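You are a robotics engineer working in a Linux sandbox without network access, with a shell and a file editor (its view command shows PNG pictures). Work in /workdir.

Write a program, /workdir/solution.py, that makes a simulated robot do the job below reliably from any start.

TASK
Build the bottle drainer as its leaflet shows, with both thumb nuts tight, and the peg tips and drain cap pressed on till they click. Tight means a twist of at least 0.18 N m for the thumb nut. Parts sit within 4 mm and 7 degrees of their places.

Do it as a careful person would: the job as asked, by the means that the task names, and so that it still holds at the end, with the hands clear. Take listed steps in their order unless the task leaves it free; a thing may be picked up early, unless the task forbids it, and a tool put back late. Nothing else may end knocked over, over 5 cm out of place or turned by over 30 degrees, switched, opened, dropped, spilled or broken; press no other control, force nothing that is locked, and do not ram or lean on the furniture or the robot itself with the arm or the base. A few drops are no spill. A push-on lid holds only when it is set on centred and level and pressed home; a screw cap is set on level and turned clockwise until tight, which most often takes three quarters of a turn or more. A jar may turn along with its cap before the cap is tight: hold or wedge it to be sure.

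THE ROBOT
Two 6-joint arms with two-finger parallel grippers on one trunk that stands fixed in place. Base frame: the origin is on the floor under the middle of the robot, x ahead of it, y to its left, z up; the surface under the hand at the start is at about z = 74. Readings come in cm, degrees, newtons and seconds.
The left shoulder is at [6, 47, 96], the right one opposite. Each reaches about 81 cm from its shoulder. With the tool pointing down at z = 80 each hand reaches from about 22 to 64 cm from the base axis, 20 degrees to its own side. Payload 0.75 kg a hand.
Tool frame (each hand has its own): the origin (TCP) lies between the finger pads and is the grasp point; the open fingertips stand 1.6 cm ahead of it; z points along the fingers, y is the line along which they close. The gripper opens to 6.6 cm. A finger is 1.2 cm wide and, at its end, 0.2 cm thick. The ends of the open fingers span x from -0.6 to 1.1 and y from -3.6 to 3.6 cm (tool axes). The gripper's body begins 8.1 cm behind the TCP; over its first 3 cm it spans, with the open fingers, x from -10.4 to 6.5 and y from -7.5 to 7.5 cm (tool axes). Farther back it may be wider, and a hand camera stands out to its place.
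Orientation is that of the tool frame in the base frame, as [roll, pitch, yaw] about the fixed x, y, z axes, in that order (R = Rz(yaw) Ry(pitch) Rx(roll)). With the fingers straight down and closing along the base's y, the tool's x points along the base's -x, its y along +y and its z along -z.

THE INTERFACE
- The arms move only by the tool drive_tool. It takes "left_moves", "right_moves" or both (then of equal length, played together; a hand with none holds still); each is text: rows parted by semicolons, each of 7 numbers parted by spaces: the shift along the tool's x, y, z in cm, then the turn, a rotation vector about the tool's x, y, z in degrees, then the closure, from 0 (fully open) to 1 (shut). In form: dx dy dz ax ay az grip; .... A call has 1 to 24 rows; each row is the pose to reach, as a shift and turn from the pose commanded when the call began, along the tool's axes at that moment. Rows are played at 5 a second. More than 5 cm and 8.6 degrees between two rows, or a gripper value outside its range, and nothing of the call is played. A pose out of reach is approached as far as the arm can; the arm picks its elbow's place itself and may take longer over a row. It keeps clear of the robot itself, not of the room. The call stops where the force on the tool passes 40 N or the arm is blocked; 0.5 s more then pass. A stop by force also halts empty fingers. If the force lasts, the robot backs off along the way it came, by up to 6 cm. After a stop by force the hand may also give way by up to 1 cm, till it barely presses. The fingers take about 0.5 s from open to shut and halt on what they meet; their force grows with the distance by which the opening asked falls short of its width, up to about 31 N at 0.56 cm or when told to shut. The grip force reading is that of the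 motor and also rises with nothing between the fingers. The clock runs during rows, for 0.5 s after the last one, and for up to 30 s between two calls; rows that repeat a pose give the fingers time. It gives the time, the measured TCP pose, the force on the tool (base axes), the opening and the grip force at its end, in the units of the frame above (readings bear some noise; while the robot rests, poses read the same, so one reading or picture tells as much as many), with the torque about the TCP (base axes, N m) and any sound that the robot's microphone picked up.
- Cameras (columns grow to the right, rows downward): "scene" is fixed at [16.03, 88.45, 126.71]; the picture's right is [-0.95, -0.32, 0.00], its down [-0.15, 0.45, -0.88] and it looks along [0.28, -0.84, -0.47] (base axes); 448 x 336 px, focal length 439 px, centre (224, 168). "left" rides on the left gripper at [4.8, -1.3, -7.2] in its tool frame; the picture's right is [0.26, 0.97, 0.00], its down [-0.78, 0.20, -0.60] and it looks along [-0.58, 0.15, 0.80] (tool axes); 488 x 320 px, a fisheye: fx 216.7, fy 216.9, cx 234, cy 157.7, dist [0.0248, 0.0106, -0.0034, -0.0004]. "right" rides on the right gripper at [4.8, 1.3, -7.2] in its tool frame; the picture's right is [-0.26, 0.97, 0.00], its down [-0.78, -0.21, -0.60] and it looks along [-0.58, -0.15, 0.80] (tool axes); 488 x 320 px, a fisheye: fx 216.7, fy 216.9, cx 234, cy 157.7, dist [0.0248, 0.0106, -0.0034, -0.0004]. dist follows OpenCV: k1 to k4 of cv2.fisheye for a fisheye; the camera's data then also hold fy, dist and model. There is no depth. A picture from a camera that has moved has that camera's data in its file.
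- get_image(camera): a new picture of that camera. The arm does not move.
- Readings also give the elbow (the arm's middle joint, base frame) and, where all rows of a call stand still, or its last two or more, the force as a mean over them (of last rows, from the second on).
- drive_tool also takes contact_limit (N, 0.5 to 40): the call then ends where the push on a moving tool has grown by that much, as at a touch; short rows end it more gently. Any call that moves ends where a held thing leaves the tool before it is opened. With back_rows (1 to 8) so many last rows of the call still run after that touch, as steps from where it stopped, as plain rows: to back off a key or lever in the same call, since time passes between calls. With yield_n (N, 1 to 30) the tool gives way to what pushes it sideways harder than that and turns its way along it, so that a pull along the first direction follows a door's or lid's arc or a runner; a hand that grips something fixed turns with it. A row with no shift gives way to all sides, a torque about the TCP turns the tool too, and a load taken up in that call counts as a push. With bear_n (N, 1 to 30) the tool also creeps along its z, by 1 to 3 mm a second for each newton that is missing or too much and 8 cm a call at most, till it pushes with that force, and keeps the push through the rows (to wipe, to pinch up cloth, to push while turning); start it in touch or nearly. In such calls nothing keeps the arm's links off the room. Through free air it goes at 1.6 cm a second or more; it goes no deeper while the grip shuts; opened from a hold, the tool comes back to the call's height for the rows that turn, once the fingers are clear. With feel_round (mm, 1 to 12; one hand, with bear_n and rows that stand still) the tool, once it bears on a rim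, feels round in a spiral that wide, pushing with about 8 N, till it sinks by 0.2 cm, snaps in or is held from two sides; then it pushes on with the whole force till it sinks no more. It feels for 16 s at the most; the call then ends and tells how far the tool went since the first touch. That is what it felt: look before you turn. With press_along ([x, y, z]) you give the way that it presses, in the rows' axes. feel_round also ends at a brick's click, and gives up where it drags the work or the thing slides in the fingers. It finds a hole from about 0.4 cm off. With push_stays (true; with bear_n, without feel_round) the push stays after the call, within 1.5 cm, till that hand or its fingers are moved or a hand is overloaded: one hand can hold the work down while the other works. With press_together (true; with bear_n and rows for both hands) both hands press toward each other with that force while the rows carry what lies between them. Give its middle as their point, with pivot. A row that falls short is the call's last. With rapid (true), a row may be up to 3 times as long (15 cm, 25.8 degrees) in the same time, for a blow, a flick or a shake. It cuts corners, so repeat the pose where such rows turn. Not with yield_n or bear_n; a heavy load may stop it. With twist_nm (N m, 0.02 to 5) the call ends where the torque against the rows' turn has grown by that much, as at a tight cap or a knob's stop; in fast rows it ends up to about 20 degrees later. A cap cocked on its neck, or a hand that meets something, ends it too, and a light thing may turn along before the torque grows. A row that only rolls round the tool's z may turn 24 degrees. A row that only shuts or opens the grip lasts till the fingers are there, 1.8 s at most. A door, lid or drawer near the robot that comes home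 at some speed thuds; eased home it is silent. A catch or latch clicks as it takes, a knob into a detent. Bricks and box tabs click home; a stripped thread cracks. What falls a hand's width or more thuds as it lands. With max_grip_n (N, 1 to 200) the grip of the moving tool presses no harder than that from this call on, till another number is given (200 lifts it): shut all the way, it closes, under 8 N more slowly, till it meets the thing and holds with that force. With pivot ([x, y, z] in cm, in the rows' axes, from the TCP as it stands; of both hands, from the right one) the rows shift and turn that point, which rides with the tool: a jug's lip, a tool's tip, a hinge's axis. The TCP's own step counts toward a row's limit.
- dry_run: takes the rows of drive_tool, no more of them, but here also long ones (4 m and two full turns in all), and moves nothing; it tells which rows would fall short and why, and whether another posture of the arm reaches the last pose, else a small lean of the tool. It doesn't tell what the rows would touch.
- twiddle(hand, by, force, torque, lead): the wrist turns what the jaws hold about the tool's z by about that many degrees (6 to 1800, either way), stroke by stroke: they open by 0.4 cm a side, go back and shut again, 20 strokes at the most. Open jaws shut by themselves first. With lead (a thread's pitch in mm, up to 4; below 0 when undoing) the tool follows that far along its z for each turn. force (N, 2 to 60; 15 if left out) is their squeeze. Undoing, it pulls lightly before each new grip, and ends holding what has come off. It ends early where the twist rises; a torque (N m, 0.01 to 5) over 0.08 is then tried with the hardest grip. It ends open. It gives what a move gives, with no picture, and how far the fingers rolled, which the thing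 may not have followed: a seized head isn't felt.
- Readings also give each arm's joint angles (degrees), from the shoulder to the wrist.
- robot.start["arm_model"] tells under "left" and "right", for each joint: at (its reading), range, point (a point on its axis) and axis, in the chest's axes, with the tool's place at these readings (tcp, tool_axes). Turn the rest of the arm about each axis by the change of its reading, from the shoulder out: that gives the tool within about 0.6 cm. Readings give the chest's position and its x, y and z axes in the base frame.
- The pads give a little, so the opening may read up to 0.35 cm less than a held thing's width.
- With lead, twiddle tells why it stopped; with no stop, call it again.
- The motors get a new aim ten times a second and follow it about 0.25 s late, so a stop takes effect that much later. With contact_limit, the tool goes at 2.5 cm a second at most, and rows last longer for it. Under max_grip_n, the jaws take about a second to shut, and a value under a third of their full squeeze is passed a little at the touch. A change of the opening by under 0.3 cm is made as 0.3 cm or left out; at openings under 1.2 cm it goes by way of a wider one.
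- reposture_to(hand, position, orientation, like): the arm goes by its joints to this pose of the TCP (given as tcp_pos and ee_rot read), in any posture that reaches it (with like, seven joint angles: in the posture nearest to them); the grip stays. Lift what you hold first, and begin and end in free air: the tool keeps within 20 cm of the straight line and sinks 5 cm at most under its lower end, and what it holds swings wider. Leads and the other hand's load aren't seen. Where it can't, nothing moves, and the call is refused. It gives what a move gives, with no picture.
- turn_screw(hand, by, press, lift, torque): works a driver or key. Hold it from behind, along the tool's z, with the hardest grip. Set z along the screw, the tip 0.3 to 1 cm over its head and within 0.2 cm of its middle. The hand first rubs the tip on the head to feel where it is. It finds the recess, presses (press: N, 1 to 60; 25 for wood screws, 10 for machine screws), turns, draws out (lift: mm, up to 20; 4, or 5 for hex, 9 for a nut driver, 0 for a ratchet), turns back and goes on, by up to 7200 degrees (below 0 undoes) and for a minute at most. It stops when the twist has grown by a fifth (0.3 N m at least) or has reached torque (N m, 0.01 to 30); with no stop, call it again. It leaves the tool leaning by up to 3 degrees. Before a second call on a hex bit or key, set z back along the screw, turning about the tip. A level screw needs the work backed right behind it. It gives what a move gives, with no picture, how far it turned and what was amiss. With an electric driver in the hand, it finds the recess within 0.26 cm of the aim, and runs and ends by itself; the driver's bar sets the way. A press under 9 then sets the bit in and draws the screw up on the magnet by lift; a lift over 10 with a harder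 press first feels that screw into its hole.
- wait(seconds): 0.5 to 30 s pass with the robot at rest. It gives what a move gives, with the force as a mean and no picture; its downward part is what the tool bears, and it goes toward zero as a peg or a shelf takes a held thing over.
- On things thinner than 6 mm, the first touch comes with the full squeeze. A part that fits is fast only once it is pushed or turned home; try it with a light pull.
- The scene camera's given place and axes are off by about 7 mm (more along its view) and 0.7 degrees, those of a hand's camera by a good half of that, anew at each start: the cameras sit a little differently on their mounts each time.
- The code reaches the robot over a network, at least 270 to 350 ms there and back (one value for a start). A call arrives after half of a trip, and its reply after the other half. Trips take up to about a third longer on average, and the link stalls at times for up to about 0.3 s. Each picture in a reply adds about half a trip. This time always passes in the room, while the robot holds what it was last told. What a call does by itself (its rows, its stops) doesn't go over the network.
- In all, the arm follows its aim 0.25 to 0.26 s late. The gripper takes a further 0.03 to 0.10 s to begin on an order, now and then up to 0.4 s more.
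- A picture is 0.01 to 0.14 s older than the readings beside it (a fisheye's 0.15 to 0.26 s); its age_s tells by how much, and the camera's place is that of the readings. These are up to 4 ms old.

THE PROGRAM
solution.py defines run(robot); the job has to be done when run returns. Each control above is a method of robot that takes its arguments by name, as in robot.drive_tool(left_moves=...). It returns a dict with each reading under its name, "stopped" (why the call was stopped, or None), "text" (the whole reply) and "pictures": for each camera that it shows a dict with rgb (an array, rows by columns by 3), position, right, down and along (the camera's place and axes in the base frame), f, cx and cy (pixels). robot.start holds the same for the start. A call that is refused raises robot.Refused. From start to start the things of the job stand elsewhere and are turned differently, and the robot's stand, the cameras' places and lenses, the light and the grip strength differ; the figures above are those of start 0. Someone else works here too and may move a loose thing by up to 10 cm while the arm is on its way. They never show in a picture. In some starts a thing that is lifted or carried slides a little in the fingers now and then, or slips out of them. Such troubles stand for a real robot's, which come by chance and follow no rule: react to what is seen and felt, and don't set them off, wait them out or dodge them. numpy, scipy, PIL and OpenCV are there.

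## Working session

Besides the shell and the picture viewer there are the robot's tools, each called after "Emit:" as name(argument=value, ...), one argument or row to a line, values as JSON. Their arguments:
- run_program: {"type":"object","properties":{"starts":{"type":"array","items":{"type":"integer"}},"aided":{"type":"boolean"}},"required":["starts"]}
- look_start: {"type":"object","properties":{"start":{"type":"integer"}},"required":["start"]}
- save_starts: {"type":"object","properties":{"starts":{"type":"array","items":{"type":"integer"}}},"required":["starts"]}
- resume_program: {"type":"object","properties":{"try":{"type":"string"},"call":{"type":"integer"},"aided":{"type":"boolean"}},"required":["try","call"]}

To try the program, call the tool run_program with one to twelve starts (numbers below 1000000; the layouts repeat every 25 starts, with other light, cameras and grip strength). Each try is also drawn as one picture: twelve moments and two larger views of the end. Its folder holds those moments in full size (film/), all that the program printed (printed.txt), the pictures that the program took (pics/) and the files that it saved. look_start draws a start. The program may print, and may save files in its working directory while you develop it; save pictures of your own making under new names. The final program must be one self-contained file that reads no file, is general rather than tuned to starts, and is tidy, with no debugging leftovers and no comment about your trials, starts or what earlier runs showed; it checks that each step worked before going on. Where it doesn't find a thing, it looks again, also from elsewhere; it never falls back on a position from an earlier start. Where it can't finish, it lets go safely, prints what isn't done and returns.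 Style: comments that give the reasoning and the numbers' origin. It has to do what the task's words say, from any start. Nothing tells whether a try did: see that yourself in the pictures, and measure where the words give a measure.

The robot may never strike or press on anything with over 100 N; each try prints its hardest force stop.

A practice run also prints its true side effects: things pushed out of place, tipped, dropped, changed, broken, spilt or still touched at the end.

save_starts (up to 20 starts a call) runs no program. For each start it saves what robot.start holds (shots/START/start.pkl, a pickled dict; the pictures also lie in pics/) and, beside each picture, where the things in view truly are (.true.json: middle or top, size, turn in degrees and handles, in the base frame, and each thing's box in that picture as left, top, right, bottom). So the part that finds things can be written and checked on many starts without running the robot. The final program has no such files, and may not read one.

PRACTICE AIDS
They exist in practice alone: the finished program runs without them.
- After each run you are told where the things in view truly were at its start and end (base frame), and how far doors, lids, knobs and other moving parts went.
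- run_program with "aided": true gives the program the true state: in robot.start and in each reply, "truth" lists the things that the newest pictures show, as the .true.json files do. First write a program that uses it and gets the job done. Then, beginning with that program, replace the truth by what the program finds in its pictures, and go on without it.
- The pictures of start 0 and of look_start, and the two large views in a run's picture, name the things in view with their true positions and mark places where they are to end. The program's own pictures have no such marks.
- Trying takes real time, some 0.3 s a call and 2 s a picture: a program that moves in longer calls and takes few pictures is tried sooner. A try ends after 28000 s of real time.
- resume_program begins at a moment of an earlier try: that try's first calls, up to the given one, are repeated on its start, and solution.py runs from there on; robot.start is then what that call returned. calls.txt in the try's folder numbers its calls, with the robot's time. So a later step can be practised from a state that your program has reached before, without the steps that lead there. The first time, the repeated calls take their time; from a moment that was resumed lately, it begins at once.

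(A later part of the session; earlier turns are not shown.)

```bash
cd /workdir && cat src/e_parts.py src/f_see.py src/g_scene.py
```

```text
# ---------------------------------------------------------------- the parts
# Each part's frame lies in the middle of its foot, z up as it is fitted. Sizes were measured in close pictures.

class Kind:
    """A kind of thing: its colour, its shape, and the turn about z after which it looks the same (0: any)."""

    def __init__(self, name, colour, period, pieces):
        self.name, self.colour, self.period, self.solid = name, colour, period, Solid(pieces)
        self.balls = self.solid.balls(0.5)
        self.height = (self.solid.frames[:, 2, 3] + (abs(self.solid.frames[:, 2, :3]) * self.solid.halves).sum(1)).max()


ALONG_X = turn('y', 90)
BASE = Kind('base', None, 360, [block(16, 10, 0, FLOOR)]
            + [rod(outer - 0.04, 0, top, shift(*xy, 0)) for places, top, outer, _ in (HOOP_SOCKETS, PEG_SOCKETS, SPOUT)
               for xy in places]
            + [block(1.1, 1.1, 0, POST_SOCKETS[1], shift(*xy, 0)) for xy in POST_SOCKETS[0]]
            + [block(0.18, outer[1 - k % 2], 0, top, shift(*places[0], 0) @ turn('z', 90 * k)
                     @ shift(outer[k % 2] - 0.22, 0, 0)) for places, top, outer, _ in (SEAT, RIM) for k in range(4)])
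CAP = Kind('drain cap', 'red', 0, [rod(1.2, 0, 1.62), rod(1.08, 1.62, 1.8)])
POST = Kind('square post', 'metal', 90, [block(0.6, 0.6, 0, 15), rod(0.3, 15, 17)])
BAR = Kind('cross bar', 'green', 180, [block(12, 0.74, 0.06, 0.94)] + [rod(1.1, 0, 1, shift(x, 0, 0)) for x in (-12, 12)])
NUT = Kind('thumb nut', 'dark', 0, [rod(1.4, 0.45, 1.45), rod(0.8, 0, 0.45), rod(0.31, 1.45, 1.46)])
BOX = Kind('cutlery box', 'blue', 180, [block(2.6, 3.6, 0, 0.3)]
           + [block(0.15, 3.6, 0, 7.2, shift(x, 0, 0)) for x in (-2.45, 2.45)]
           + [block(2.6, 0.15, 0, 7.2, shift(0, y, 0)) for y in (-3.45, 3.45)])
FILLED_BOX = Solid([block(2.6, 3.6, 0, 7.2)])  # seen from many sides, the open box looks filled
DIVIDER = Kind('divider', 'orange', 180, [block(0.2, 3.2, 0, 8.2), block(0.2, 2.4, 8.2, 9)])
HOOP = Kind('saucer hoop', 'metal', 180, [rod(0.6, -1.5, 1.5, shift(0, 0, 8.5) @ ALONG_X),
                                          rod(0.3, -2.3, 2.3, shift(0, 0, 8.5) @ ALONG_X)]
            + [rod(0.3, 0, 7.0, shift(x, 0, 0)) for x in (-3.75, 3.75)]
            + [rod(0.3, -0.45, 0.45, shift(side * 2.25, 0, 7.0) @ turn('y', side * bend) @ shift(0, 0, 1.5) @ ALONG_X)
               for side in (-1, 1) for bend in (15, 45, 75)])
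PEG = Kind('bottle peg', 'green', 0, [rod(0.6, 0, 11.5), rod(0.4, 11.5, 12.9)])
TIP = Kind('peg tip', 'yellow', 0, [rod(0.95, 0, 1.87), rod(0.72, 1.87, 2.2)])
MAT = Kind('mat', 'mat', 180, [block(19, 37, -0.1, 0)])
RACK = Kind('rack', 'wood', 180, [block(5.5, 8.4, 0, 2.4)])
STAND = Kind('stand', 'wood', 180, [block(2.7, 3.2, 0, 2.4)])
TRUNK = Solid([block(15.2, 60, 0, 93)])
# ---------------------------------------------------------------- seeing parts

def ramp(x, low, high):
    return np.clip((x - low) / (high - low), 0, 1)


def balance(arm, pictures, base):
    """Take the cast of light and camera out of an arm's pictures.

    The commonest tint beside the base is the mat's, and it is made that of the mat in average light.
    """
    spots = np.stack(grid(np.arange(-17, 10), np.arange(-30, 31), 0), -1) + base[:3, 3]
    spots = spots[BASE.solid.distance(apply(inv(base), spots)) > 2]
    rgb = np.concatenate([sample(p.rgb, p.pixels(spots))[sample(p.free, p.pixels(spots)) > 0.99] for p in pictures]) + 1.0
    rgb = rgb[(rgb.min(1) > 30) & (rgb.max(1) < 250)]
    warmth, levels = np.log(rgb[:, 0] / rgb[:, 2]), np.arange(-0.6, 0.6, 0.02)
    rgb = rgb[max((abs(warmth - level) < 0.05 for level in levels), key=np.sum)]
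    gains = (0.97, 1, 1.04) / np.median(rgb / rgb[:, 1:2], 0)
    arm.gains = arm.gains * gains
    for picture in pictures:
        picture.rgb = balanced(picture.rgb, gains)


def likeness(rgb, colour):
    """How much pixels look like a colour, 0 to 1. The ramps lie between the parts' and their surroundings' tints."""
    top = rgb.max(-1) + np.float32(4)  # with this pedestal, black and its noise count as grey
    r, g, b = np.moveaxis((rgb + np.float32(4)) / top[..., None], -1, 0)
    return {
        'yellow': lambda: ramp(np.minimum(r, g) - b, 0.28, 0.38) * ramp(g, 0.6, 0.7),
        'green': lambda: ramp(g - r, 0.01, 0.11) * ramp(g - b, 0.04, 0.14),
        'blue': lambda: ramp(b - r, 0.16, 0.27) * ramp(b - g, 0.03, 0.1),
        'orange': lambda: ramp(r - b, 0.5, 0.6) * ramp(r - g, 0.22, 0.3) * ramp(g - b, 0.08, 0.15),
        'red': lambda: ramp(r - g, 0.33, 0.46) * ramp(g - b, 0.18, 0.1),
        'wood': lambda: ramp(r - b, 0.14, 0.26) * ramp(r - b, 0.64, 0.54) * ramp(r - g, 0.03, 0.1),
        'mat': lambda: ramp(r - b, 0.1, 0.02) * ramp(g - r, 0.25, 0.15),
        'paper': lambda: ramp(top, 110, 150) * ramp(b, 0.62, 0.72) * ramp(g, 0.8, 0.88),
        'dark': lambda: ramp(top, 230, 180) * ramp(np.minimum(np.minimum(r, g), b), 0.45, 0.6),  # it may gleam
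        'metal': lambda: ramp(np.minimum(np.minimum(r, g), b), 0.2, 0.35),
    }[colour]()


def edge_evidence(picture, kind, T, moves, cover, slip, lenience):
    """What a picture offers for each visible edge point of a thing at T.

    Gives the point's shift in pixels under each of the small moves and under a slip of the whole picture, the
    offsets and weights of the edges near it, and whether it lies on the outline.
    """
    seen = inv(picture.camera) @ T
    edges, outline = kind.solid.edges(inv(seen)[:3, 3], norm(apply(seen, kind.solid.frames[0, :3, 3])) / 70)
    points = apply(seen, edges[:, 0])
    keep = (sample(picture.free, picture.project(points)) > 0.99) & (norm(points) > 4)  # nearer, small errors loom large
    for solid in (cover, picture.other_arm and Solid(picture.other_arm)):
        if solid:
            keep &= ~solid.hides(apply(T, edges[:, 0] + 0.1 * edges[:, 2]), picture.camera[:3, 3])
    if keep.sum() < 6:
        return None
    edges, outline = edges[keep], outline[keep]
    at, along, normal = project_edges(picture, seen, edges)
    J = np.c_[((picture.pixels(apply(moves @ T, edges[:, 0])) - at) * normal).sum(-1).T / 1e-3, slip * normal]
    image = cv2.GaussianBlur(picture.rgb.astype(np.float32), (0, 0), 0.5)
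    slope, offsets = slopes(image, at, along, normal, min(2.5 * norm(J).max() + 1, 45))
    height, place = peaks(norm(slope), offsets)
    inside, outside = (at[:, None] + (place + k)[..., None] * normal[:, None] for k in (-1.3, 1.8))
    free = (sample(picture.free, inside) > 0.99) & (sample(picture.free, outside) > 0.99)
    inside, outside = sample(image, inside), sample(image, outside)
    own, beyond = likeness(inside, kind.colour), likeness(outside, kind.colour)
    fits = own * np.where(outline[:, None], 1 - (0.6 if kind.colour not in ('dark', 'metal') else 0) * beyond, beyond)
    fits = lenience + (1 - lenience) * fits
    weight = ramp(height / (norm(inside + outside) / 2 + 40), 0.012, 0.06) * fits * free
    best = np.argsort(-weight * np.exp(-0.5 * (place / (2 * norm(J)[:, None] + 1)) ** 2), axis=1)[:, :6]
    return J, np.take_along_axis(place, best, 1), np.take_along_axis(weight, best, 1), outline


DRAWS = np.random.default_rng(0).standard_normal((1200, 6))


def fit_thing(kind, T, pictures, sizes, pivot=None, cover=None, slip=1.0, lenience=0.35):
    """Fit a thing's pose to its edges. It may be off T by sizes (3 shifts, 3 turns) in the frame pivot.

    Shade and glare spoil colours, so an edge of the wrong colour still counts by lenience. Gives the pose, the
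    share of its outline that was met, and the covariance left of the six numbers.
    """
    pivot = T if pivot is None else pivot
    sizes, riding = np.maximum(sizes, 1e-4), inv(pivot) @ T
    off, doubt, share = np.zeros(6), np.diag(sizes ** 2), 0
    for scale in (1, 0.4, 0.1):
        moves = pivot @ pose(off + 1e-3 * np.diag(sizes * scale)) @ inv(pivot @ pose(off))
        found = [e for p in pictures if (e := edge_evidence(p, kind, T, moves, cover, slip, lenience))]
        if not found:
            return T, 0, doubt
        J = np.concatenate([np.c_[e[0][:, :6], np.kron(np.eye(len(found))[k], e[0][:, 6:])]
                            for k, e in enumerate(found)])
        place, weight, outline = (np.concatenate([e[k] for e in found]) for k in (1, 2, 3))
        home = np.r_[-off / sizes / scale, np.zeros(J.shape[1] - 6)]
        stiff = 3 * np.r_[[scale ** 2] * 6, np.ones(J.shape[1] - 6)]  # neighbouring points err together

        def climb(x, spread):
            for spread in np.geomspace(spread, 0.8, 7):
                met = weight * np.exp(-0.5 * ((place - (J @ x)[:, None]) / spread) ** 2)
                best = np.arange(len(J)), met.argmax(1)
                H = J.T @ (J * met[best][:, None]) / spread ** 2 + np.diag(stiff)
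                x = np.linalg.solve(H, J.T @ (met[best] * place[best]) / spread ** 2 + stiff * home)
            return met[best].sum() - 0.5 * stiff @ (x - home) ** 2, x, met[best], H

        spread = np.clip(0.35 * np.median(norm(J)), 1.5, 5)
        starts = np.zeros((1, J.shape[1]))
        if scale > 0.2:  # try many poses on some of the points, and climb from the best of them
            some = slice(None, None, len(J) // 150 + 1)
            misses = np.float32(DRAWS @ J[some, :6].T)[..., None] - np.float32(place[some])
            met = (np.float32(weight[some]) / (1 + (misses / np.float32(spread)) ** 2)).max(-1).mean(-1)
            draws = DRAWS[np.argsort(0.002 * (DRAWS ** 2).sum(1) - met)[:7]]
            starts = np.r_[starts, np.pad(draws, ((0, 0), (0, J.shape[1] - 6)))]
        _, x, met, H = max((climb(start, spread) for start in starts), key=lambda result: result[0])
        off = off + x[:6] * sizes * scale
        T, share = pivot @ pose(off) @ riding, met[outline].sum() / max(outline.sum(), 12)
        doubt = 3 * inv(H)[:6, :6] * np.outer(sizes, sizes) * scale ** 2
    return T, share, doubt


class PlanView:
    """What several pictures show at one height over a patch of the table, from above: rows x, columns y."""
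    CELL = 0.3

    def __init__(self, pictures, middle, half, height):
        self.pictures, self.corner, self.height = pictures, np.asarray(middle[:2]) - half, height
        x, y = np.mgrid[0:2 * half[0]:self.CELL, 0:2 * half[1]:self.CELL] + self.corner[:, None, None]
        self.points = points = np.dstack([x, y, 0 * x + TABLE + height])
        self.rgb, self.seen = [], []
        for picture in pictures:
            pixels = picture.pixels(points)
            steep = unit(points - picture.camera[:3, 3])[..., 2] < -0.5
            self.rgb.append(sample(picture.rgb, pixels))
            self.seen.append((sample(picture.free, pixels) > 0.99) & steep)
        self.rgb, self.seen = np.array(self.rgb), np.array(self.seen)
        self.count = self.seen.sum(0)

    def votes(self, colour, anywhere=False):
        """The share of the pictures that show a colour in each cell.

        A dark nut may gleam as bright as the mat or vanish in a shadow, so for it the black dot of its hole counts.
        Where a part without colour may lie anywhere, all counts that stands out from what is round it.
        """
        if anywhere and colour in ('dark', 'metal'):
            shown = [sample(p.standing_out(), p.pixels(self.points)) for p in self.pictures]
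            shown = ramp(-np.max(shown, -1), 0.1, 0.5) if colour == 'dark' else ramp(np.abs(shown).max(-1), 0.06, 0.16)
            shown = shown * likeness(self.rgb, 'dark' if colour == 'dark' else 'metal')
        elif colour == 'dark':
            ring = cv2.circle(np.zeros((9, 9), np.uint8), (4, 4), 4, 1)
            levels = (picture.brightness(0.7) for picture in self.pictures)
            shown = [ramp(sample(cv2.dilate(cv2.erode(level, ring) - level, np.ones((5, 5))), p.pixels(self.points)), 0.08, 0.3)
                     for p, level in zip(self.pictures, levels)]
        else:
            shown = [likeness(rgb, colour) for rgb in self.rgb]
        return np.float32((shown * self.seen).sum(0) / (self.count + 0.3))

    def matches(self, colour, solid, yaws, count):
        """The best places, apart from each other, for a solid's section at this height: (score, pose)."""
        reach = int((norm(solid.frames[:, :2, 3]) + norm(solid.halves)).max() / self.CELL) + 5
        x, y = np.mgrid[-reach:reach + 1, -reach:reach + 1] * self.CELL
        votes, scores = np.pad(self.votes(colour), reach, 'edge'), []
        for yaw in yaws:
            gap = solid.distance(apply(turn('z', -yaw), np.dstack([x, y, 0 * x + self.height])), 2.0)
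            inside, around = gap < 0.12, (gap > 0.4) & (gap < 1.3)
            template = np.float32(inside / inside.sum() - around / around.sum())
            scores.append(cv2.matchTemplate(votes, template, cv2.TM_CCORR))
        score, which = np.max(scores, 0), np.argmax(scores, 0)
        cells = np.argwhere((score == ndimage.maximum_filter(score, 11)) & (score > 0.1))
        found = [(score[i, j], flat(*(self.corner + self.CELL * np.array([i, j])), yaws[which[i, j]])) for i, j in cells]
        return sorted(found, key=lambda match: -match[0])[:count]
# ---------------------------------------------------------------- the scene

class Thing:
    """A thing on the table; place is its pose on the base once it is fitted, origin where it was last taken from."""

    def __init__(self, kind, T, holder=None):
        self.kind, self.pose, self.origin, self.holder, self.place = kind, T, T, holder, None
        self.turned = 0  # how far a nut has been turned on its stud

    def middle(self):
        return apply(self.pose, self.kind.height / 2 * EZ)

    def play(self):
        """How far it may be off its known pose: shifted on the table, or leaning in its holder."""
        return np.array((0.15, 0.15, 0.03, 1.5, 1, 1) if self.holder else (0.3, 0.3, 0.03, 0, 0, 3))


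# For each kind that lies about loose: how many the leaflet lists, and the height at which it is looked for.
LOOSE = {BOX: (1, 6), DIVIDER: (1, 6), BAR: (1, 0.8), CAP: (1, 1.3), TIP: (4, 1.3), NUT: (2, 1.4)}
COUNTS = {PEG: 4, POST: 2, HOOP: 4, **{kind: count for kind, (count, _) in LOOSE.items()}}
FLAT_SIZES, SEATED_SIZES = np.array([0.4, 0.4, 0.03, 0, 0, 5]), np.array([0.1, 0.1, 0.4, 2, 2, 1])


def sure(kind):
    """The share of an outline that must be met. Chance gives up to 0.25, or 0.35 where no colour tells."""
    return {'metal': 0.45, 'dark': 0.35, 'wood': 0.15}.get(kind.colour, 0.27)


def nearest(pictures, point, count):
    """The pictures that show a point from nearest."""
    showing = [p for p in pictures if sample(p.free, p.pixels(point)) > 0.99]
    return sorted(showing, key=lambda p: norm(p.camera[:3, 3] - point))[:count]


def has_hole(T, pictures):
    """Whether a nut's black hole shows: in log brightness it lies 0.3 or more under all the top, a shadow 0.02."""
    top, ring = apply(T, NUT.height * EZ), turn('z', np.arange(0, 360, 30))[:, :3, 0]
    levels = [sample(p.brightness(0.5), p.pixels(top + np.array([0.9 * ring, 0.15 * ring]))) for p in nearest(pictures, top, 6)]
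    return np.median([rim.min() - hole.min() for rim, hole in levels] or [0]) > 0.13


class Scene:
    """What stands where. The kit lies on a mat; whatever is beside or behind the mat is kept clear of as a whole."""

    def __init__(self):
        self.base, self.mat, self.leaflet = Thing(BASE, None), None, None
        self.things, self.missing = [self.base], []

    def of(self, kind):
        return [thing for thing in self.things if thing.kind is kind]

    def built(self):
        return [self.base] + [thing for thing in self.things if thing.place is not None]

    def pieces(self, but=()):
        return [piece for thing in self.things if thing not in but and thing.pose is not None
                for piece in thing.kind.solid.at(thing.pose)]

    def room(self):
        """The table, the robot's trunk, and the space kept for other people's things."""
        pieces = [block(200, 200, 0, TABLE)] + TRUNK.pieces
        if self.mat is None:  # until the survey is done, all is taken to be as tall as the posts
            return pieces + [block(200, 200, 0, TABLE + 19)]
        depth, width, _ = MAT.solid.halves[0]
        return pieces + [block(40, 30, 0, 10.5, self.mat @ shift(0, side * (width + 37), 0)) for side in (-1, 1)] + [
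            block(20, 30, 0, 24, self.mat @ shift(depth + 11, -width - 36.5, 0)),  # the next kit's tap, far right
            block(20, 30, 0, 34, self.mat @ shift(depth + 25, -width - 29, 0)),  # and its leaflet
            block(40, 30, 0, 20, self.mat @ shift(0, -width - 53, 0)),
            block(10, 100, 0, 60, self.mat @ shift(depth + 30, 0, 0)),
            block(10, 21.7, 0, 36, self.leaflet @ turn('y', 15) @ shift(10, 0, 0))]  # our leaflet leans back

    def move_base(self, T):
        self.base.pose = T
        for thing in self.things:
            if thing.place is not None:
                thing.pose = T @ thing.place

    def mount(self, thing, place):
        thing.place, thing.pose, thing.holder, thing.turned = place, self.base.pose @ place, None, 0

    def fitted(self, kind, place):
        """The parts of a kind that are fitted at a place, over it or under it."""
        return [thing for thing in self.of(kind) if thing.place is not None and norm((thing.place - place)[:2, 3]) < 1]

    def is_free(self, kind, T):
        """Whether a thing at T would stand on or just by the mat, and not inside another."""
        middle = apply(T, min(kind.height / 2, 6) * EZ)
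        in_base = (abs(apply(inv(self.base.pose), middle)[:2]) < RIM[2]).all()
        return ((abs(middle - self.mat[:3, 3])[:2] < MAT.solid.halves[0, :2] + (0 if kind is RACK else (11, 6))).all()
                and not in_base and Solid(self.pieces()).distance(middle) > 0.7
                and Solid(self.room()[1:]).distance(middle) > -0.5)

    def fits(self, kind, guesses, pictures, sizes):
        """Poses of a kind that the pictures bear out near the guesses, best first."""
        cover = Solid(self.pieces())

        def fit(T):
            return fit_thing(kind, T, nearest(pictures, apply(T, 0.7 * kind.height * EZ), 6), sizes, cover=cover, lenience=0)

        fits = sorted(map(fit, guesses), key=lambda fit: -fit[1])
        if kind in (RACK, BOX) and fits and fits[0][1] < 0.55:  # a rectangle also fits crosswise, with one corner right
            step = np.ptp(kind.solid.halves[0, :2])
            fits += map(fit, fits[0][0] @ shift(*grid((-step, step), (-step, step)), 0) @ turn('z', 90))
        return [T for T, share, _ in sorted(fits, key=lambda fit: -fit[1])
                if share > sure(kind) and (kind is not NUT or has_hole(T, pictures))]

    def gather(self, kind, guesses, pictures, sizes, holder=None):
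        """Take the best fits of a kind into the scene, until there are as many as the leaflet lists."""
        for T in self.fits(kind, guesses, pictures, sizes):
            if self.lacks(kind) and self.is_free(kind, T):
                self.things.append(Thing(kind, T, holder))

    def lacks(self, kind):
        return len(self.of(kind)) < COUNTS[kind]

    def review(self, pictures, near):
        """Bring the loose things round a point up to date, and forget those that the pictures do not bear out."""
        for thing in list(self.things):
            if thing.kind in COUNTS and thing.place is None and thing.pose is not None and norm((thing.middle() - near)[:2]) < 14:
                self.things.remove(thing)
                self.missing.append(thing)
        for thing in list(self.missing):
            seats = [self.base.pose @ place for place in HANDLING[thing.kind].places if not self.fitted(thing.kind, place)]
            for T in (self.fits(thing.kind, [thing.pose], pictures, thing.play())
                      or self.fits(thing.kind, seats, pictures, SEATED_SIZES)):  # it may have slipped into its seat
                if self.lacks(thing.kind) and all(t.pose is None or norm((t.pose - T)[:3, 3]) > 1.5 for t in self.of(thing.kind)):
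                    thing.pose = T
                    self.missing.remove(thing)
                    self.things.append(thing)

    def survey(self, pictures):
        """Find in the pictures whatever is not yet known."""
        if self.mat is None:
            view = PlanView(pictures, self.base.pose[:2, 3] - (6, 0), (34, 54), 0)
            self.mat = view.matches('mat', MAT.solid, [0], 1)[0][1]
            self.find_leaflet(pictures)
        views = lru_cache(lambda height: PlanView(pictures, self.mat[:2, 3] + (3, 0), MAT.solid.halves[0, :2] + (9, 8), height))

        def guesses(kind, height, count, solid=None):
            yaws = np.arange(0, kind.period or 1, 3 if kind is BAR else 6)
            found = views(height).matches(kind.colour, solid or kind.solid, yaws, 60)
            return [T for _, T in found if self.is_free(kind, T)][:count]

        if self.lacks(PEG) and len(pegs := np.array([T[:3, 3] for T in guesses(PEG, 6, 4)])) == 4:
            # Pegs and posts stand in 2 x 3 holes, 6 cm apart, so their rack lies one of four ways under the pegs.
            yaws = heading(pegs[0] - pegs.mean(0)) + np.arange(45, 360, 90)
            holes = shift(*grid((-6, 0, 6), (-3, 3))[::-1], 0.4)
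            self.find_rack(flat(*pegs.mean(0)[:2], yaws) @ shift(0, 3, 0), pictures,
                           {PEG: (holes[:4], (0.2, 0.2, 0.03, 1.5, 1.5, 0)),
                            POST: (holes[4:], (0.15, 0.15, 0.03, 1.2, 1.2, 2))})
        if self.lacks(HOOP):  # the hoops stand 4.2 cm apart and lean either way
            self.find_rack(guesses(RACK, 2.3, 6), pictures,
                           {HOOP: (shift(0, 4.2 * np.arange(-1.5, 2), 0.35), (0.15, 0.2, 0.03, 7, 0.5, 1))})
        for kind, (count, height) in LOOSE.items():
            if kind is DIVIDER and self.lacks(kind):  # it leans a little in a slotted stand, half a cm over the table
                self.gather(kind, [T @ shift(0, 0, 0.5) for T in guesses(kind, height, 2)], pictures,
                            FLAT_SIZES + (0, 0, 0, 0.5, 3, 0))
                for divider in self.of(kind):
                    divider.holder = Thing(STAND, flat(*divider.pose[:2, 3], heading(divider.pose[:3, 1]) - 90))
                    self.things.append(divider.holder)
            elif self.lacks(kind):
                look = {BOX: FILLED_BOX, NUT: Solid([rod(0.3, 0, 2)])}.get(kind)
                self.gather(kind, guesses(kind, height, count + 3, look), pictures, FLAT_SIZES * (2 if kind is BOX else 1))

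    def find_leaflet(self, pictures):
        """The leaflet's foot is the straight line behind the mat across which paper begins most sharply."""
        view = PlanView(pictures, self.mat[:2, 3] + (27, 3), (9, 32), 0)
        paper, best = view.votes('paper'), 0
        middle = (view.points * paper[..., None]).sum((0, 1)) / (paper.sum() + 1e-9)
        self.leaflet = self.mat @ shift(21, 0, 0)
        for yaw in range(-16, 17):
            T = flat(*middle[:2], yaw)
            strips = np.maximum(2 * apply(inv(T), view.points)[..., 0] + 60, 0).astype(int).ravel()
            rise = np.bincount(strips, np.gradient(paper, axis=0).ravel())
            if rise.max() > best:
                best, self.leaflet = rise.max(), T @ shift(rise.argmax() / 2 - 30, 0, 0)
        # Along that line, its 42 cm lie where most paper and least else is seen.
        behind, along, _ = np.moveaxis(apply(inv(self.leaflet), view.points), -1, 0)
        strip, offsets = (abs(behind - 1.3) < 0.7) & (view.count > 0), np.arange(-10, 10, 0.25)
        scores = (abs(along[strip] - offsets[:, None]) < 21.3) @ (paper[strip] - 0.3)
        self.leaflet = self.leaflet @ shift(0, offsets[scores.argmax()], 0)

    def find_rack(self, guesses, pictures, contents):
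        """Wood on wood shows badly, so a rack counts as found only with all that stands in it."""
        known = self.things
        for T in self.fits(RACK, guesses, pictures, 2 * FLAT_SIZES):
            rack = Thing(RACK, T)
            self.things = known + [rack]
            for kind, (places, sizes) in contents.items():
                self.gather(kind, T @ places, pictures, sizes, rack)
            if not any(map(self.lacks, contents)):
                return
        self.things = known
```

```bash
cd /workdir && cat src/h_rig.py
```

```text
# ---------------------------------------------------------------- moving and looking

GAZE = unit(np.array([-0.27, 0, 1]))  # from the camera to the free part of its picture, just past the fingertips
FINE = 3, 3, 2, 1.5, 1, 0.8  # spreads for a fit of the base from a good guess
BASE_FOUND = 0.5  # true fits of the base meet 0.5 to 0.9 of its edges, false ones under 0.45


def displacement(a, b):
    """About how far the base's ends move from one of its poses to another."""
    return norm(six(inv(a) @ b) * (1, 1, 0, 0, 0, 0.25))


class Rig:
    """Both arms in the scene: free ways for them, and pictures that keep them calibrated."""

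    def __init__(self, robot):
        self.robot = robot
        self.arms = [Arm(robot, 'left'), Arm(robot, 'right')]
        self.scene = Scene()
        self.sightings, self.stands = [], []
        self.whim, self.dice = 0.0, np.random.default_rng(1)  # after a failure, chance varies the views and the grasps

    def other(self, arm):
        return self.arms[arm is self.arms[0]]

    def obstacles(self, arm=None, but=()):
        """All that an arm could meet; without an arm, all but the arms."""
        pieces = self.scene.room() + self.scene.pieces(but)
        if arm:
            other = self.other(arm)
            pieces += other.pieces()
            if other.held and other.held not in but:
                pieces += other.held.kind.solid.at(other.part())
        return Solid(pieces)

    @staticmethod
    def clearance(arm, path, solid, width, kind=None, grasp=None):
        centres, radii = arm.balls(path, width, kind, grasp)
        return solid.distance(centres, 4.0, radii).min(1)

    def find_way(self, arm, goal, margin):
        """Joint angles that lead to the goal, directly or out, across and in, closer together near things."""
        solid, ends = self.obstacles(arm), np.array([arm.goal, goal])
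        bulk = max(arm.width, OPENING * (1 - arm.closure)), arm.held and arm.held.kind, arm.grasp
        at_ends = self.clearance(arm, ends, solid, *bulk)
        if at_ends[1] < -0.3:
            return None

        def leg(a, b):
            path = np.linspace(a, b, int(span(a, b) / 1.2) + 2)
            gap = self.clearance(arm, path, solid, *bulk)
            needed = np.minimum((at_ends - 0.15 + 0.08 * min(margin, 2) * span(path[:, None], ends)).min(1), margin)
            return np.c_[path, gap] if (gap >= needed).all() and (arm.slack(path) >= min(arm.slack(ends).min(), 0) - 1).all() else None

        def wriggle(way):
            """Steps of 1 cm out of a nook, each to where there is most room and height."""
            for count in range(1, 37):
                q = way[-1, :6] + unit(DRAWS[count * 25:][:100]) / LEVERS
                merit = self.clearance(arm, q, solid, *bulk) + 0.1 * arm.tool(q)[:, 2, 3] + np.minimum(arm.slack(q), 0)
                if (step := leg(way[-1, :6], q[merit.argmax()])) is None:
                    return
                way = np.r_[way, step[1:]]
                if count % 12 == 0:
                    yield way

        def exits(q):
            yield leg(q, q)
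            if margin < 1:
                yield from wriggle(leg(q, q))
            for rise in (4, 9, 15, 23):
                straight = np.clip(arm.solve(shift(rise * EZ) @ arm.tool(q)), JOINT_LOW, JOINT_HIGH)
                swung = q - (0, np.degrees(rise / norm(arm.tool(q)[:3, 3] - arm.shoulder)), 0, 0, 0, 0)
                back = np.clip(arm.solve(arm.tool(q) @ shift(-rise * EZ)), JOINT_LOW, JOINT_HIGH)
                aslant = arm.solve(shift(apply(turn('z', np.arange(0, 360, 60)), (3 + rise / 3, 0, rise))) @ arm.tool(q))
                ways = [leg(q, end) for end in (straight, swung, back)]
                if all(way is None for way in ways):
                    ways = [leg(q, end) for end in aslant]
                yield from (way for way in ways if way is not None)

        way = leg(*ends)
        if way is None:
            pairs = sorted(product(exits(ends[0]), exits(ends[1])),
                           key=lambda pair: 1.2 * sum(map(len, pair)) + span(pair[0][-1, :6], pair[1][-1, :6]))
            way = next((np.r_[up, across, down[::-1]] for up, down in pairs
                        if (across := leg(up[-1, :6], down[-1, :6])) is not None), None)
        if way is None:
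            return None
        # The arm cuts corners by a part of a row's length, so rows are no longer than the room to spare.
        return spaced(way[:, :6], span(way[1:, :6], way[:-1, :6]) / np.clip(1.3 * way[1:, 6], 1, 5))

    def travel(self, arm, goal, rest=0, alone=False):
        """Bring an arm to joint angles by a free way, if need be by way of home or after sending the other one there."""
        other = self.other(arm)
        way = self.find_way(arm, goal, 3.5) if arm.held else None  # a part may come to hang lower than it was taken
        way = self.find_way(arm, goal, 2.0) if way is None else way
        if way is None and not alone and not other.held and span(other.goal, self.home(other)) > 3:
            for margin in (2.0, 0.6, 0.15):
                if (aside := self.find_way(other, self.home(other), margin)) is not None:
                    other.follow(aside)
                    way = self.find_way(arm, goal, 2.0)
                    break
        for margin in (0.6, 0.15):
            way = self.find_way(arm, goal, margin) if way is None else way
        if way is not None:
            arm.follow(way, rest)
        elif min(span(arm.goal, self.home(arm)), span(goal, self.home(arm))) > 3:
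            self.travel(arm, self.home(arm), 0, alone)
            self.travel(arm, goal, rest, alone)
        else:
            raise Failed('no free way for the %s arm' % arm.side)

    @staticmethod
    def home(arm):
        """Before its own shoulder and high up, where an arm is in nobody's way."""
        return arm.solve(shift(33, 50 * arm.sign, 106) @ attitude(0, 0, 0))

    def make_room(self, arm, path, *bulk):
        """Send the other arm home unless it is well clear of this one along a path."""
        other = self.other(arm)
        if self.clearance(arm, np.array(path), Solid(other.pieces()), *bulk).min() < 3:
            self.travel(other, self.home(other))

    def snap(self, arm, searching=False, anywhere=False):
        """Take a picture. If the base shows in it, it corrects the calibration and the camera's own pose.

        Unless searching, the step in hand was planned for the base where it stood, and fails if that has moved.
        """
        latest = max((each.reply for each in self.arms), key=lambda reply: reply['t'])
        for each in self.arms:
            each.read(latest)
        scene, picture = self.scene, Picture(arm)
        picture.free = free_pixels(picture)
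        picture.other_arm, picture.other_q = self.other(arm).pieces(), self.other(arm).q
        if arm.closure == 0:
            arm.view = picture
        held = [piece for each in self.arms if each.held for piece in each.held.kind.solid.at(each.part())]
        cover, before = Solid(scene.pieces([scene.base]) + held + picture.other_arm), scene.base.pose
        if anywhere:
            T, share, information = spot_base(picture)
        else:
            guess, seek = inv(picture.camera) @ before, seek_base if scene.mat is None else chase_base
            hidden = partial(Solid(cover.at(inv(before))).hides, margin=0.15)
            T, share, information = fit_base(picture, guess, FINE, hidden)
            if 0 <= share < BASE_FOUND and (sought := seek(picture, guess, hidden))[1] > max(share + 0.1, BASE_FOUND):
                T, share, information = sought
        picture.share = share
        if share > (BASE_FOUND + 0.05 if anywhere else 0.3):
            found = picture.camera @ T
            if not self.stands or scene.mat is not None and share > BASE_FOUND and displacement(before, found) > 0.6:
                self.stands.append(np.r_[found[:2, 3], heading(found[:3, 0])])
            picture.sighting = T, sighting_weights(information)
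            self.sightings.append((arm, picture.q, len(self.stands) - 1, *picture.sighting))
            calibrate(self.arms, self.sightings, self.stands)
            scene.move_base(flat(*self.stands[-1]))
            if not searching and displacement(before, scene.base.pose) > 2:
                raise Failed('the base has been moved')
        self.settle([picture])
        return picture

    def settle(self, pictures):
        """Bring the cameras' poses up to date with the calibration, and each in line with its own view of the base."""
        for picture in pictures:
            picture.camera = picture.arm.tool(picture.q) @ picture.arm.eye()
            if picture.sighting:
                seen, weights = picture.sighting
                miss = six(inv(picture.camera) @ self.scene.base.pose @ inv(seen))
                if norm(weights @ miss) < 15:
                    picture.camera = picture.camera @ pose(MODEL_NOISE ** 2 * (weights.T @ weights @ miss))

    def base_touched(self):
        """The base lies loose, so after each touch its stand is measured anew."""
        self.stands.append(self.stands[-1].copy())

    def look_down(self, arm, x, y, roll, tilt=0, swing=0, height=98):
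        """Look at a spot of the table from above all things, leaning as far as the reach asks for."""
        x, y, roll = (x, y, roll) + self.whim * self.dice.uniform(-1, 1, 3) * (4, 4, 20)
        spot = np.array([x, y, TABLE])
        R = attitude(np.arange(tilt, 85, 3), heading(spot - arm.shoulder) + swing, roll)
        gaze, eye = apply(R, GAZE), apply(R, arm.eye()[:3, 3])
        T = shift(spot - eye - gaze * (height + eye[:, 2:] - TABLE) / np.maximum(-gaze[:, 2:], 0.2)) @ R
        q = arm.solve(T)
        good = (arm.slack(q) > 2) & (T[:, 0, 3] > 22) & (self.clearance(arm, q, self.obstacles(), OPENING) > 2)
        if good.any():
            self.make_room(arm, q[good][:1], OPENING)
            self.travel(arm, q[good][0], rest=2)
        return good.any()

    def survey(self):
        """Find the base, calibrate both arms on it from many postures, and find the parts in the same pictures."""
        pictures = []
        for arm in self.arms:
            arm.reposture(self.home(arm))
            arm.goal = arm.q
        for arm in self.arms:
            s = arm.sign
            for x, y, roll, height in ((56, 0, 0, 106), (52, 6, -70, 102), (52, 6, 70, 102)):
                self.look_down(arm, x, s * y, s * roll, height=height)
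                pictures.append(self.snap(arm, searching=True, anywhere=True))
            if not any(sighting[0] is arm for sighting in self.sightings):
                raise Failed('the base was not found')
            x0, y0, _ = self.stands[0]
            for x, y, roll, tilt, swing in (
                    (-4, 10, 140, 0, 0), (-24, 12, 100, 0, 0), (-22, 36, 60, 0, 0), (0, 34, 90, 0, 0),
                    (12, 30, 10, 0, 0), (12, 8, 20, 0, 0), (-5, 8, 0, 30, 35), (-12, 4, 0, 0, 0),
                    (-26, 14, 0, 0, 0), (-20, 36, 0, 10, 0), (-4, 30, -20, 20, 0), (6, 32, -80, 0, 0),
                    (-5, 8, -30, 30, -35), (-14, 20, -90, 0, 0), (-4, 10, -140, 0, 0), (10, 6, -120, 0, 0)):
                if self.look_down(arm, x0 + x, y0 + s * y, s * roll, tilt, s * swing):
                    pictures.append(self.snap(arm, searching=True))
            self.travel(arm, self.home(arm))
        self.settle(pictures)
        for arm in self.arms:
            balance(arm, [picture for picture in pictures if picture.arm is arm], self.scene.base.pose)
        self.scene.survey(pictures)
        self.pictures = pictures  # DEV

    def observe(self, arm, points, earlier=(), busy=(), but=()):
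        """A close picture of some points, from as far round from the earlier pictures' sides as can be.

        The hand keeps clear of the pieces in busy as well: where the other arm is going to be.
        """
        def told(cameras, like, open_view=1):
            """A view tells a point's place across its line of sight, if 1.5 cm all round the point are in the picture."""
            around = (points + 1.5 * np.r_[np.eye(3), -np.eye(3)][:, None]).reshape(-1, 3)
            free = sample(like.free, like.project(apply(inv(cameras), around))).reshape(len(cameras), 6, -1)
            sight = cameras[:, None, :3, 3] - points
            across = np.eye(3) - unit(sight)[..., None] * unit(sight)[..., None, :]
            return across * (open_view * free.mean(1) * 20 / np.maximum(norm(sight), 10))[..., None, None] ** 2

        middle = points.mean(0)
        tilt, swing, roll, distance = grid(np.arange(0, 76, 15), np.arange(-100, 101, 20), np.arange(-135, 136, 45),
                                           (20, 25, 32, 42))
        R = attitude(tilt, heading(middle - arm.shoulder) + swing, roll)
        tools = shift(middle - distance[:, None] * apply(R, GAZE) - apply(R, arm.eye()[:3, 3])) @ R
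        q, cameras = arm.solve(tools), tools @ arm.eye()
        q, cameras = (each[(arm.slack(q) > 2) & (cameras[:, 2, 3] > TABLE + 14)] for each in (q, cameras))
        eyes, solid = cameras[:, :3, 3], self.obstacles(arm)
        shown = np.transpose([~self.obstacles(arm, but).hides(eyes, point) for point in points])
        known = told(cameras, arm.view, shown) + sum(told(picture.camera[None], picture) for picture in earlier)
        cost = (np.log(np.trace(inv(known + 0.05 * np.eye(3)), axis1=2, axis2=3)) - shown).mean(1)
        cost += 0.003 * span(q, arm.goal) + sum(ramp(norm(eyes - picture.camera[:3, 3]), 8, 0) for picture in earlier)
        q = q[np.argsort(cost + 0.3 * self.whim * self.dice.random(len(q)))]
        free = ((self.clearance(arm, q, solid, OPENING) > 3)
                & (self.clearance(arm, q, Solid(self.other(arm).pieces() + list(busy)), OPENING) > 3))
        if not free.any():
            raise Failed('no place to look from')
        arm.jaws(OPENING, rows=0)
        self.travel(arm, q[free][0], rest=2, alone=True)
        return self.snap(arm)
```

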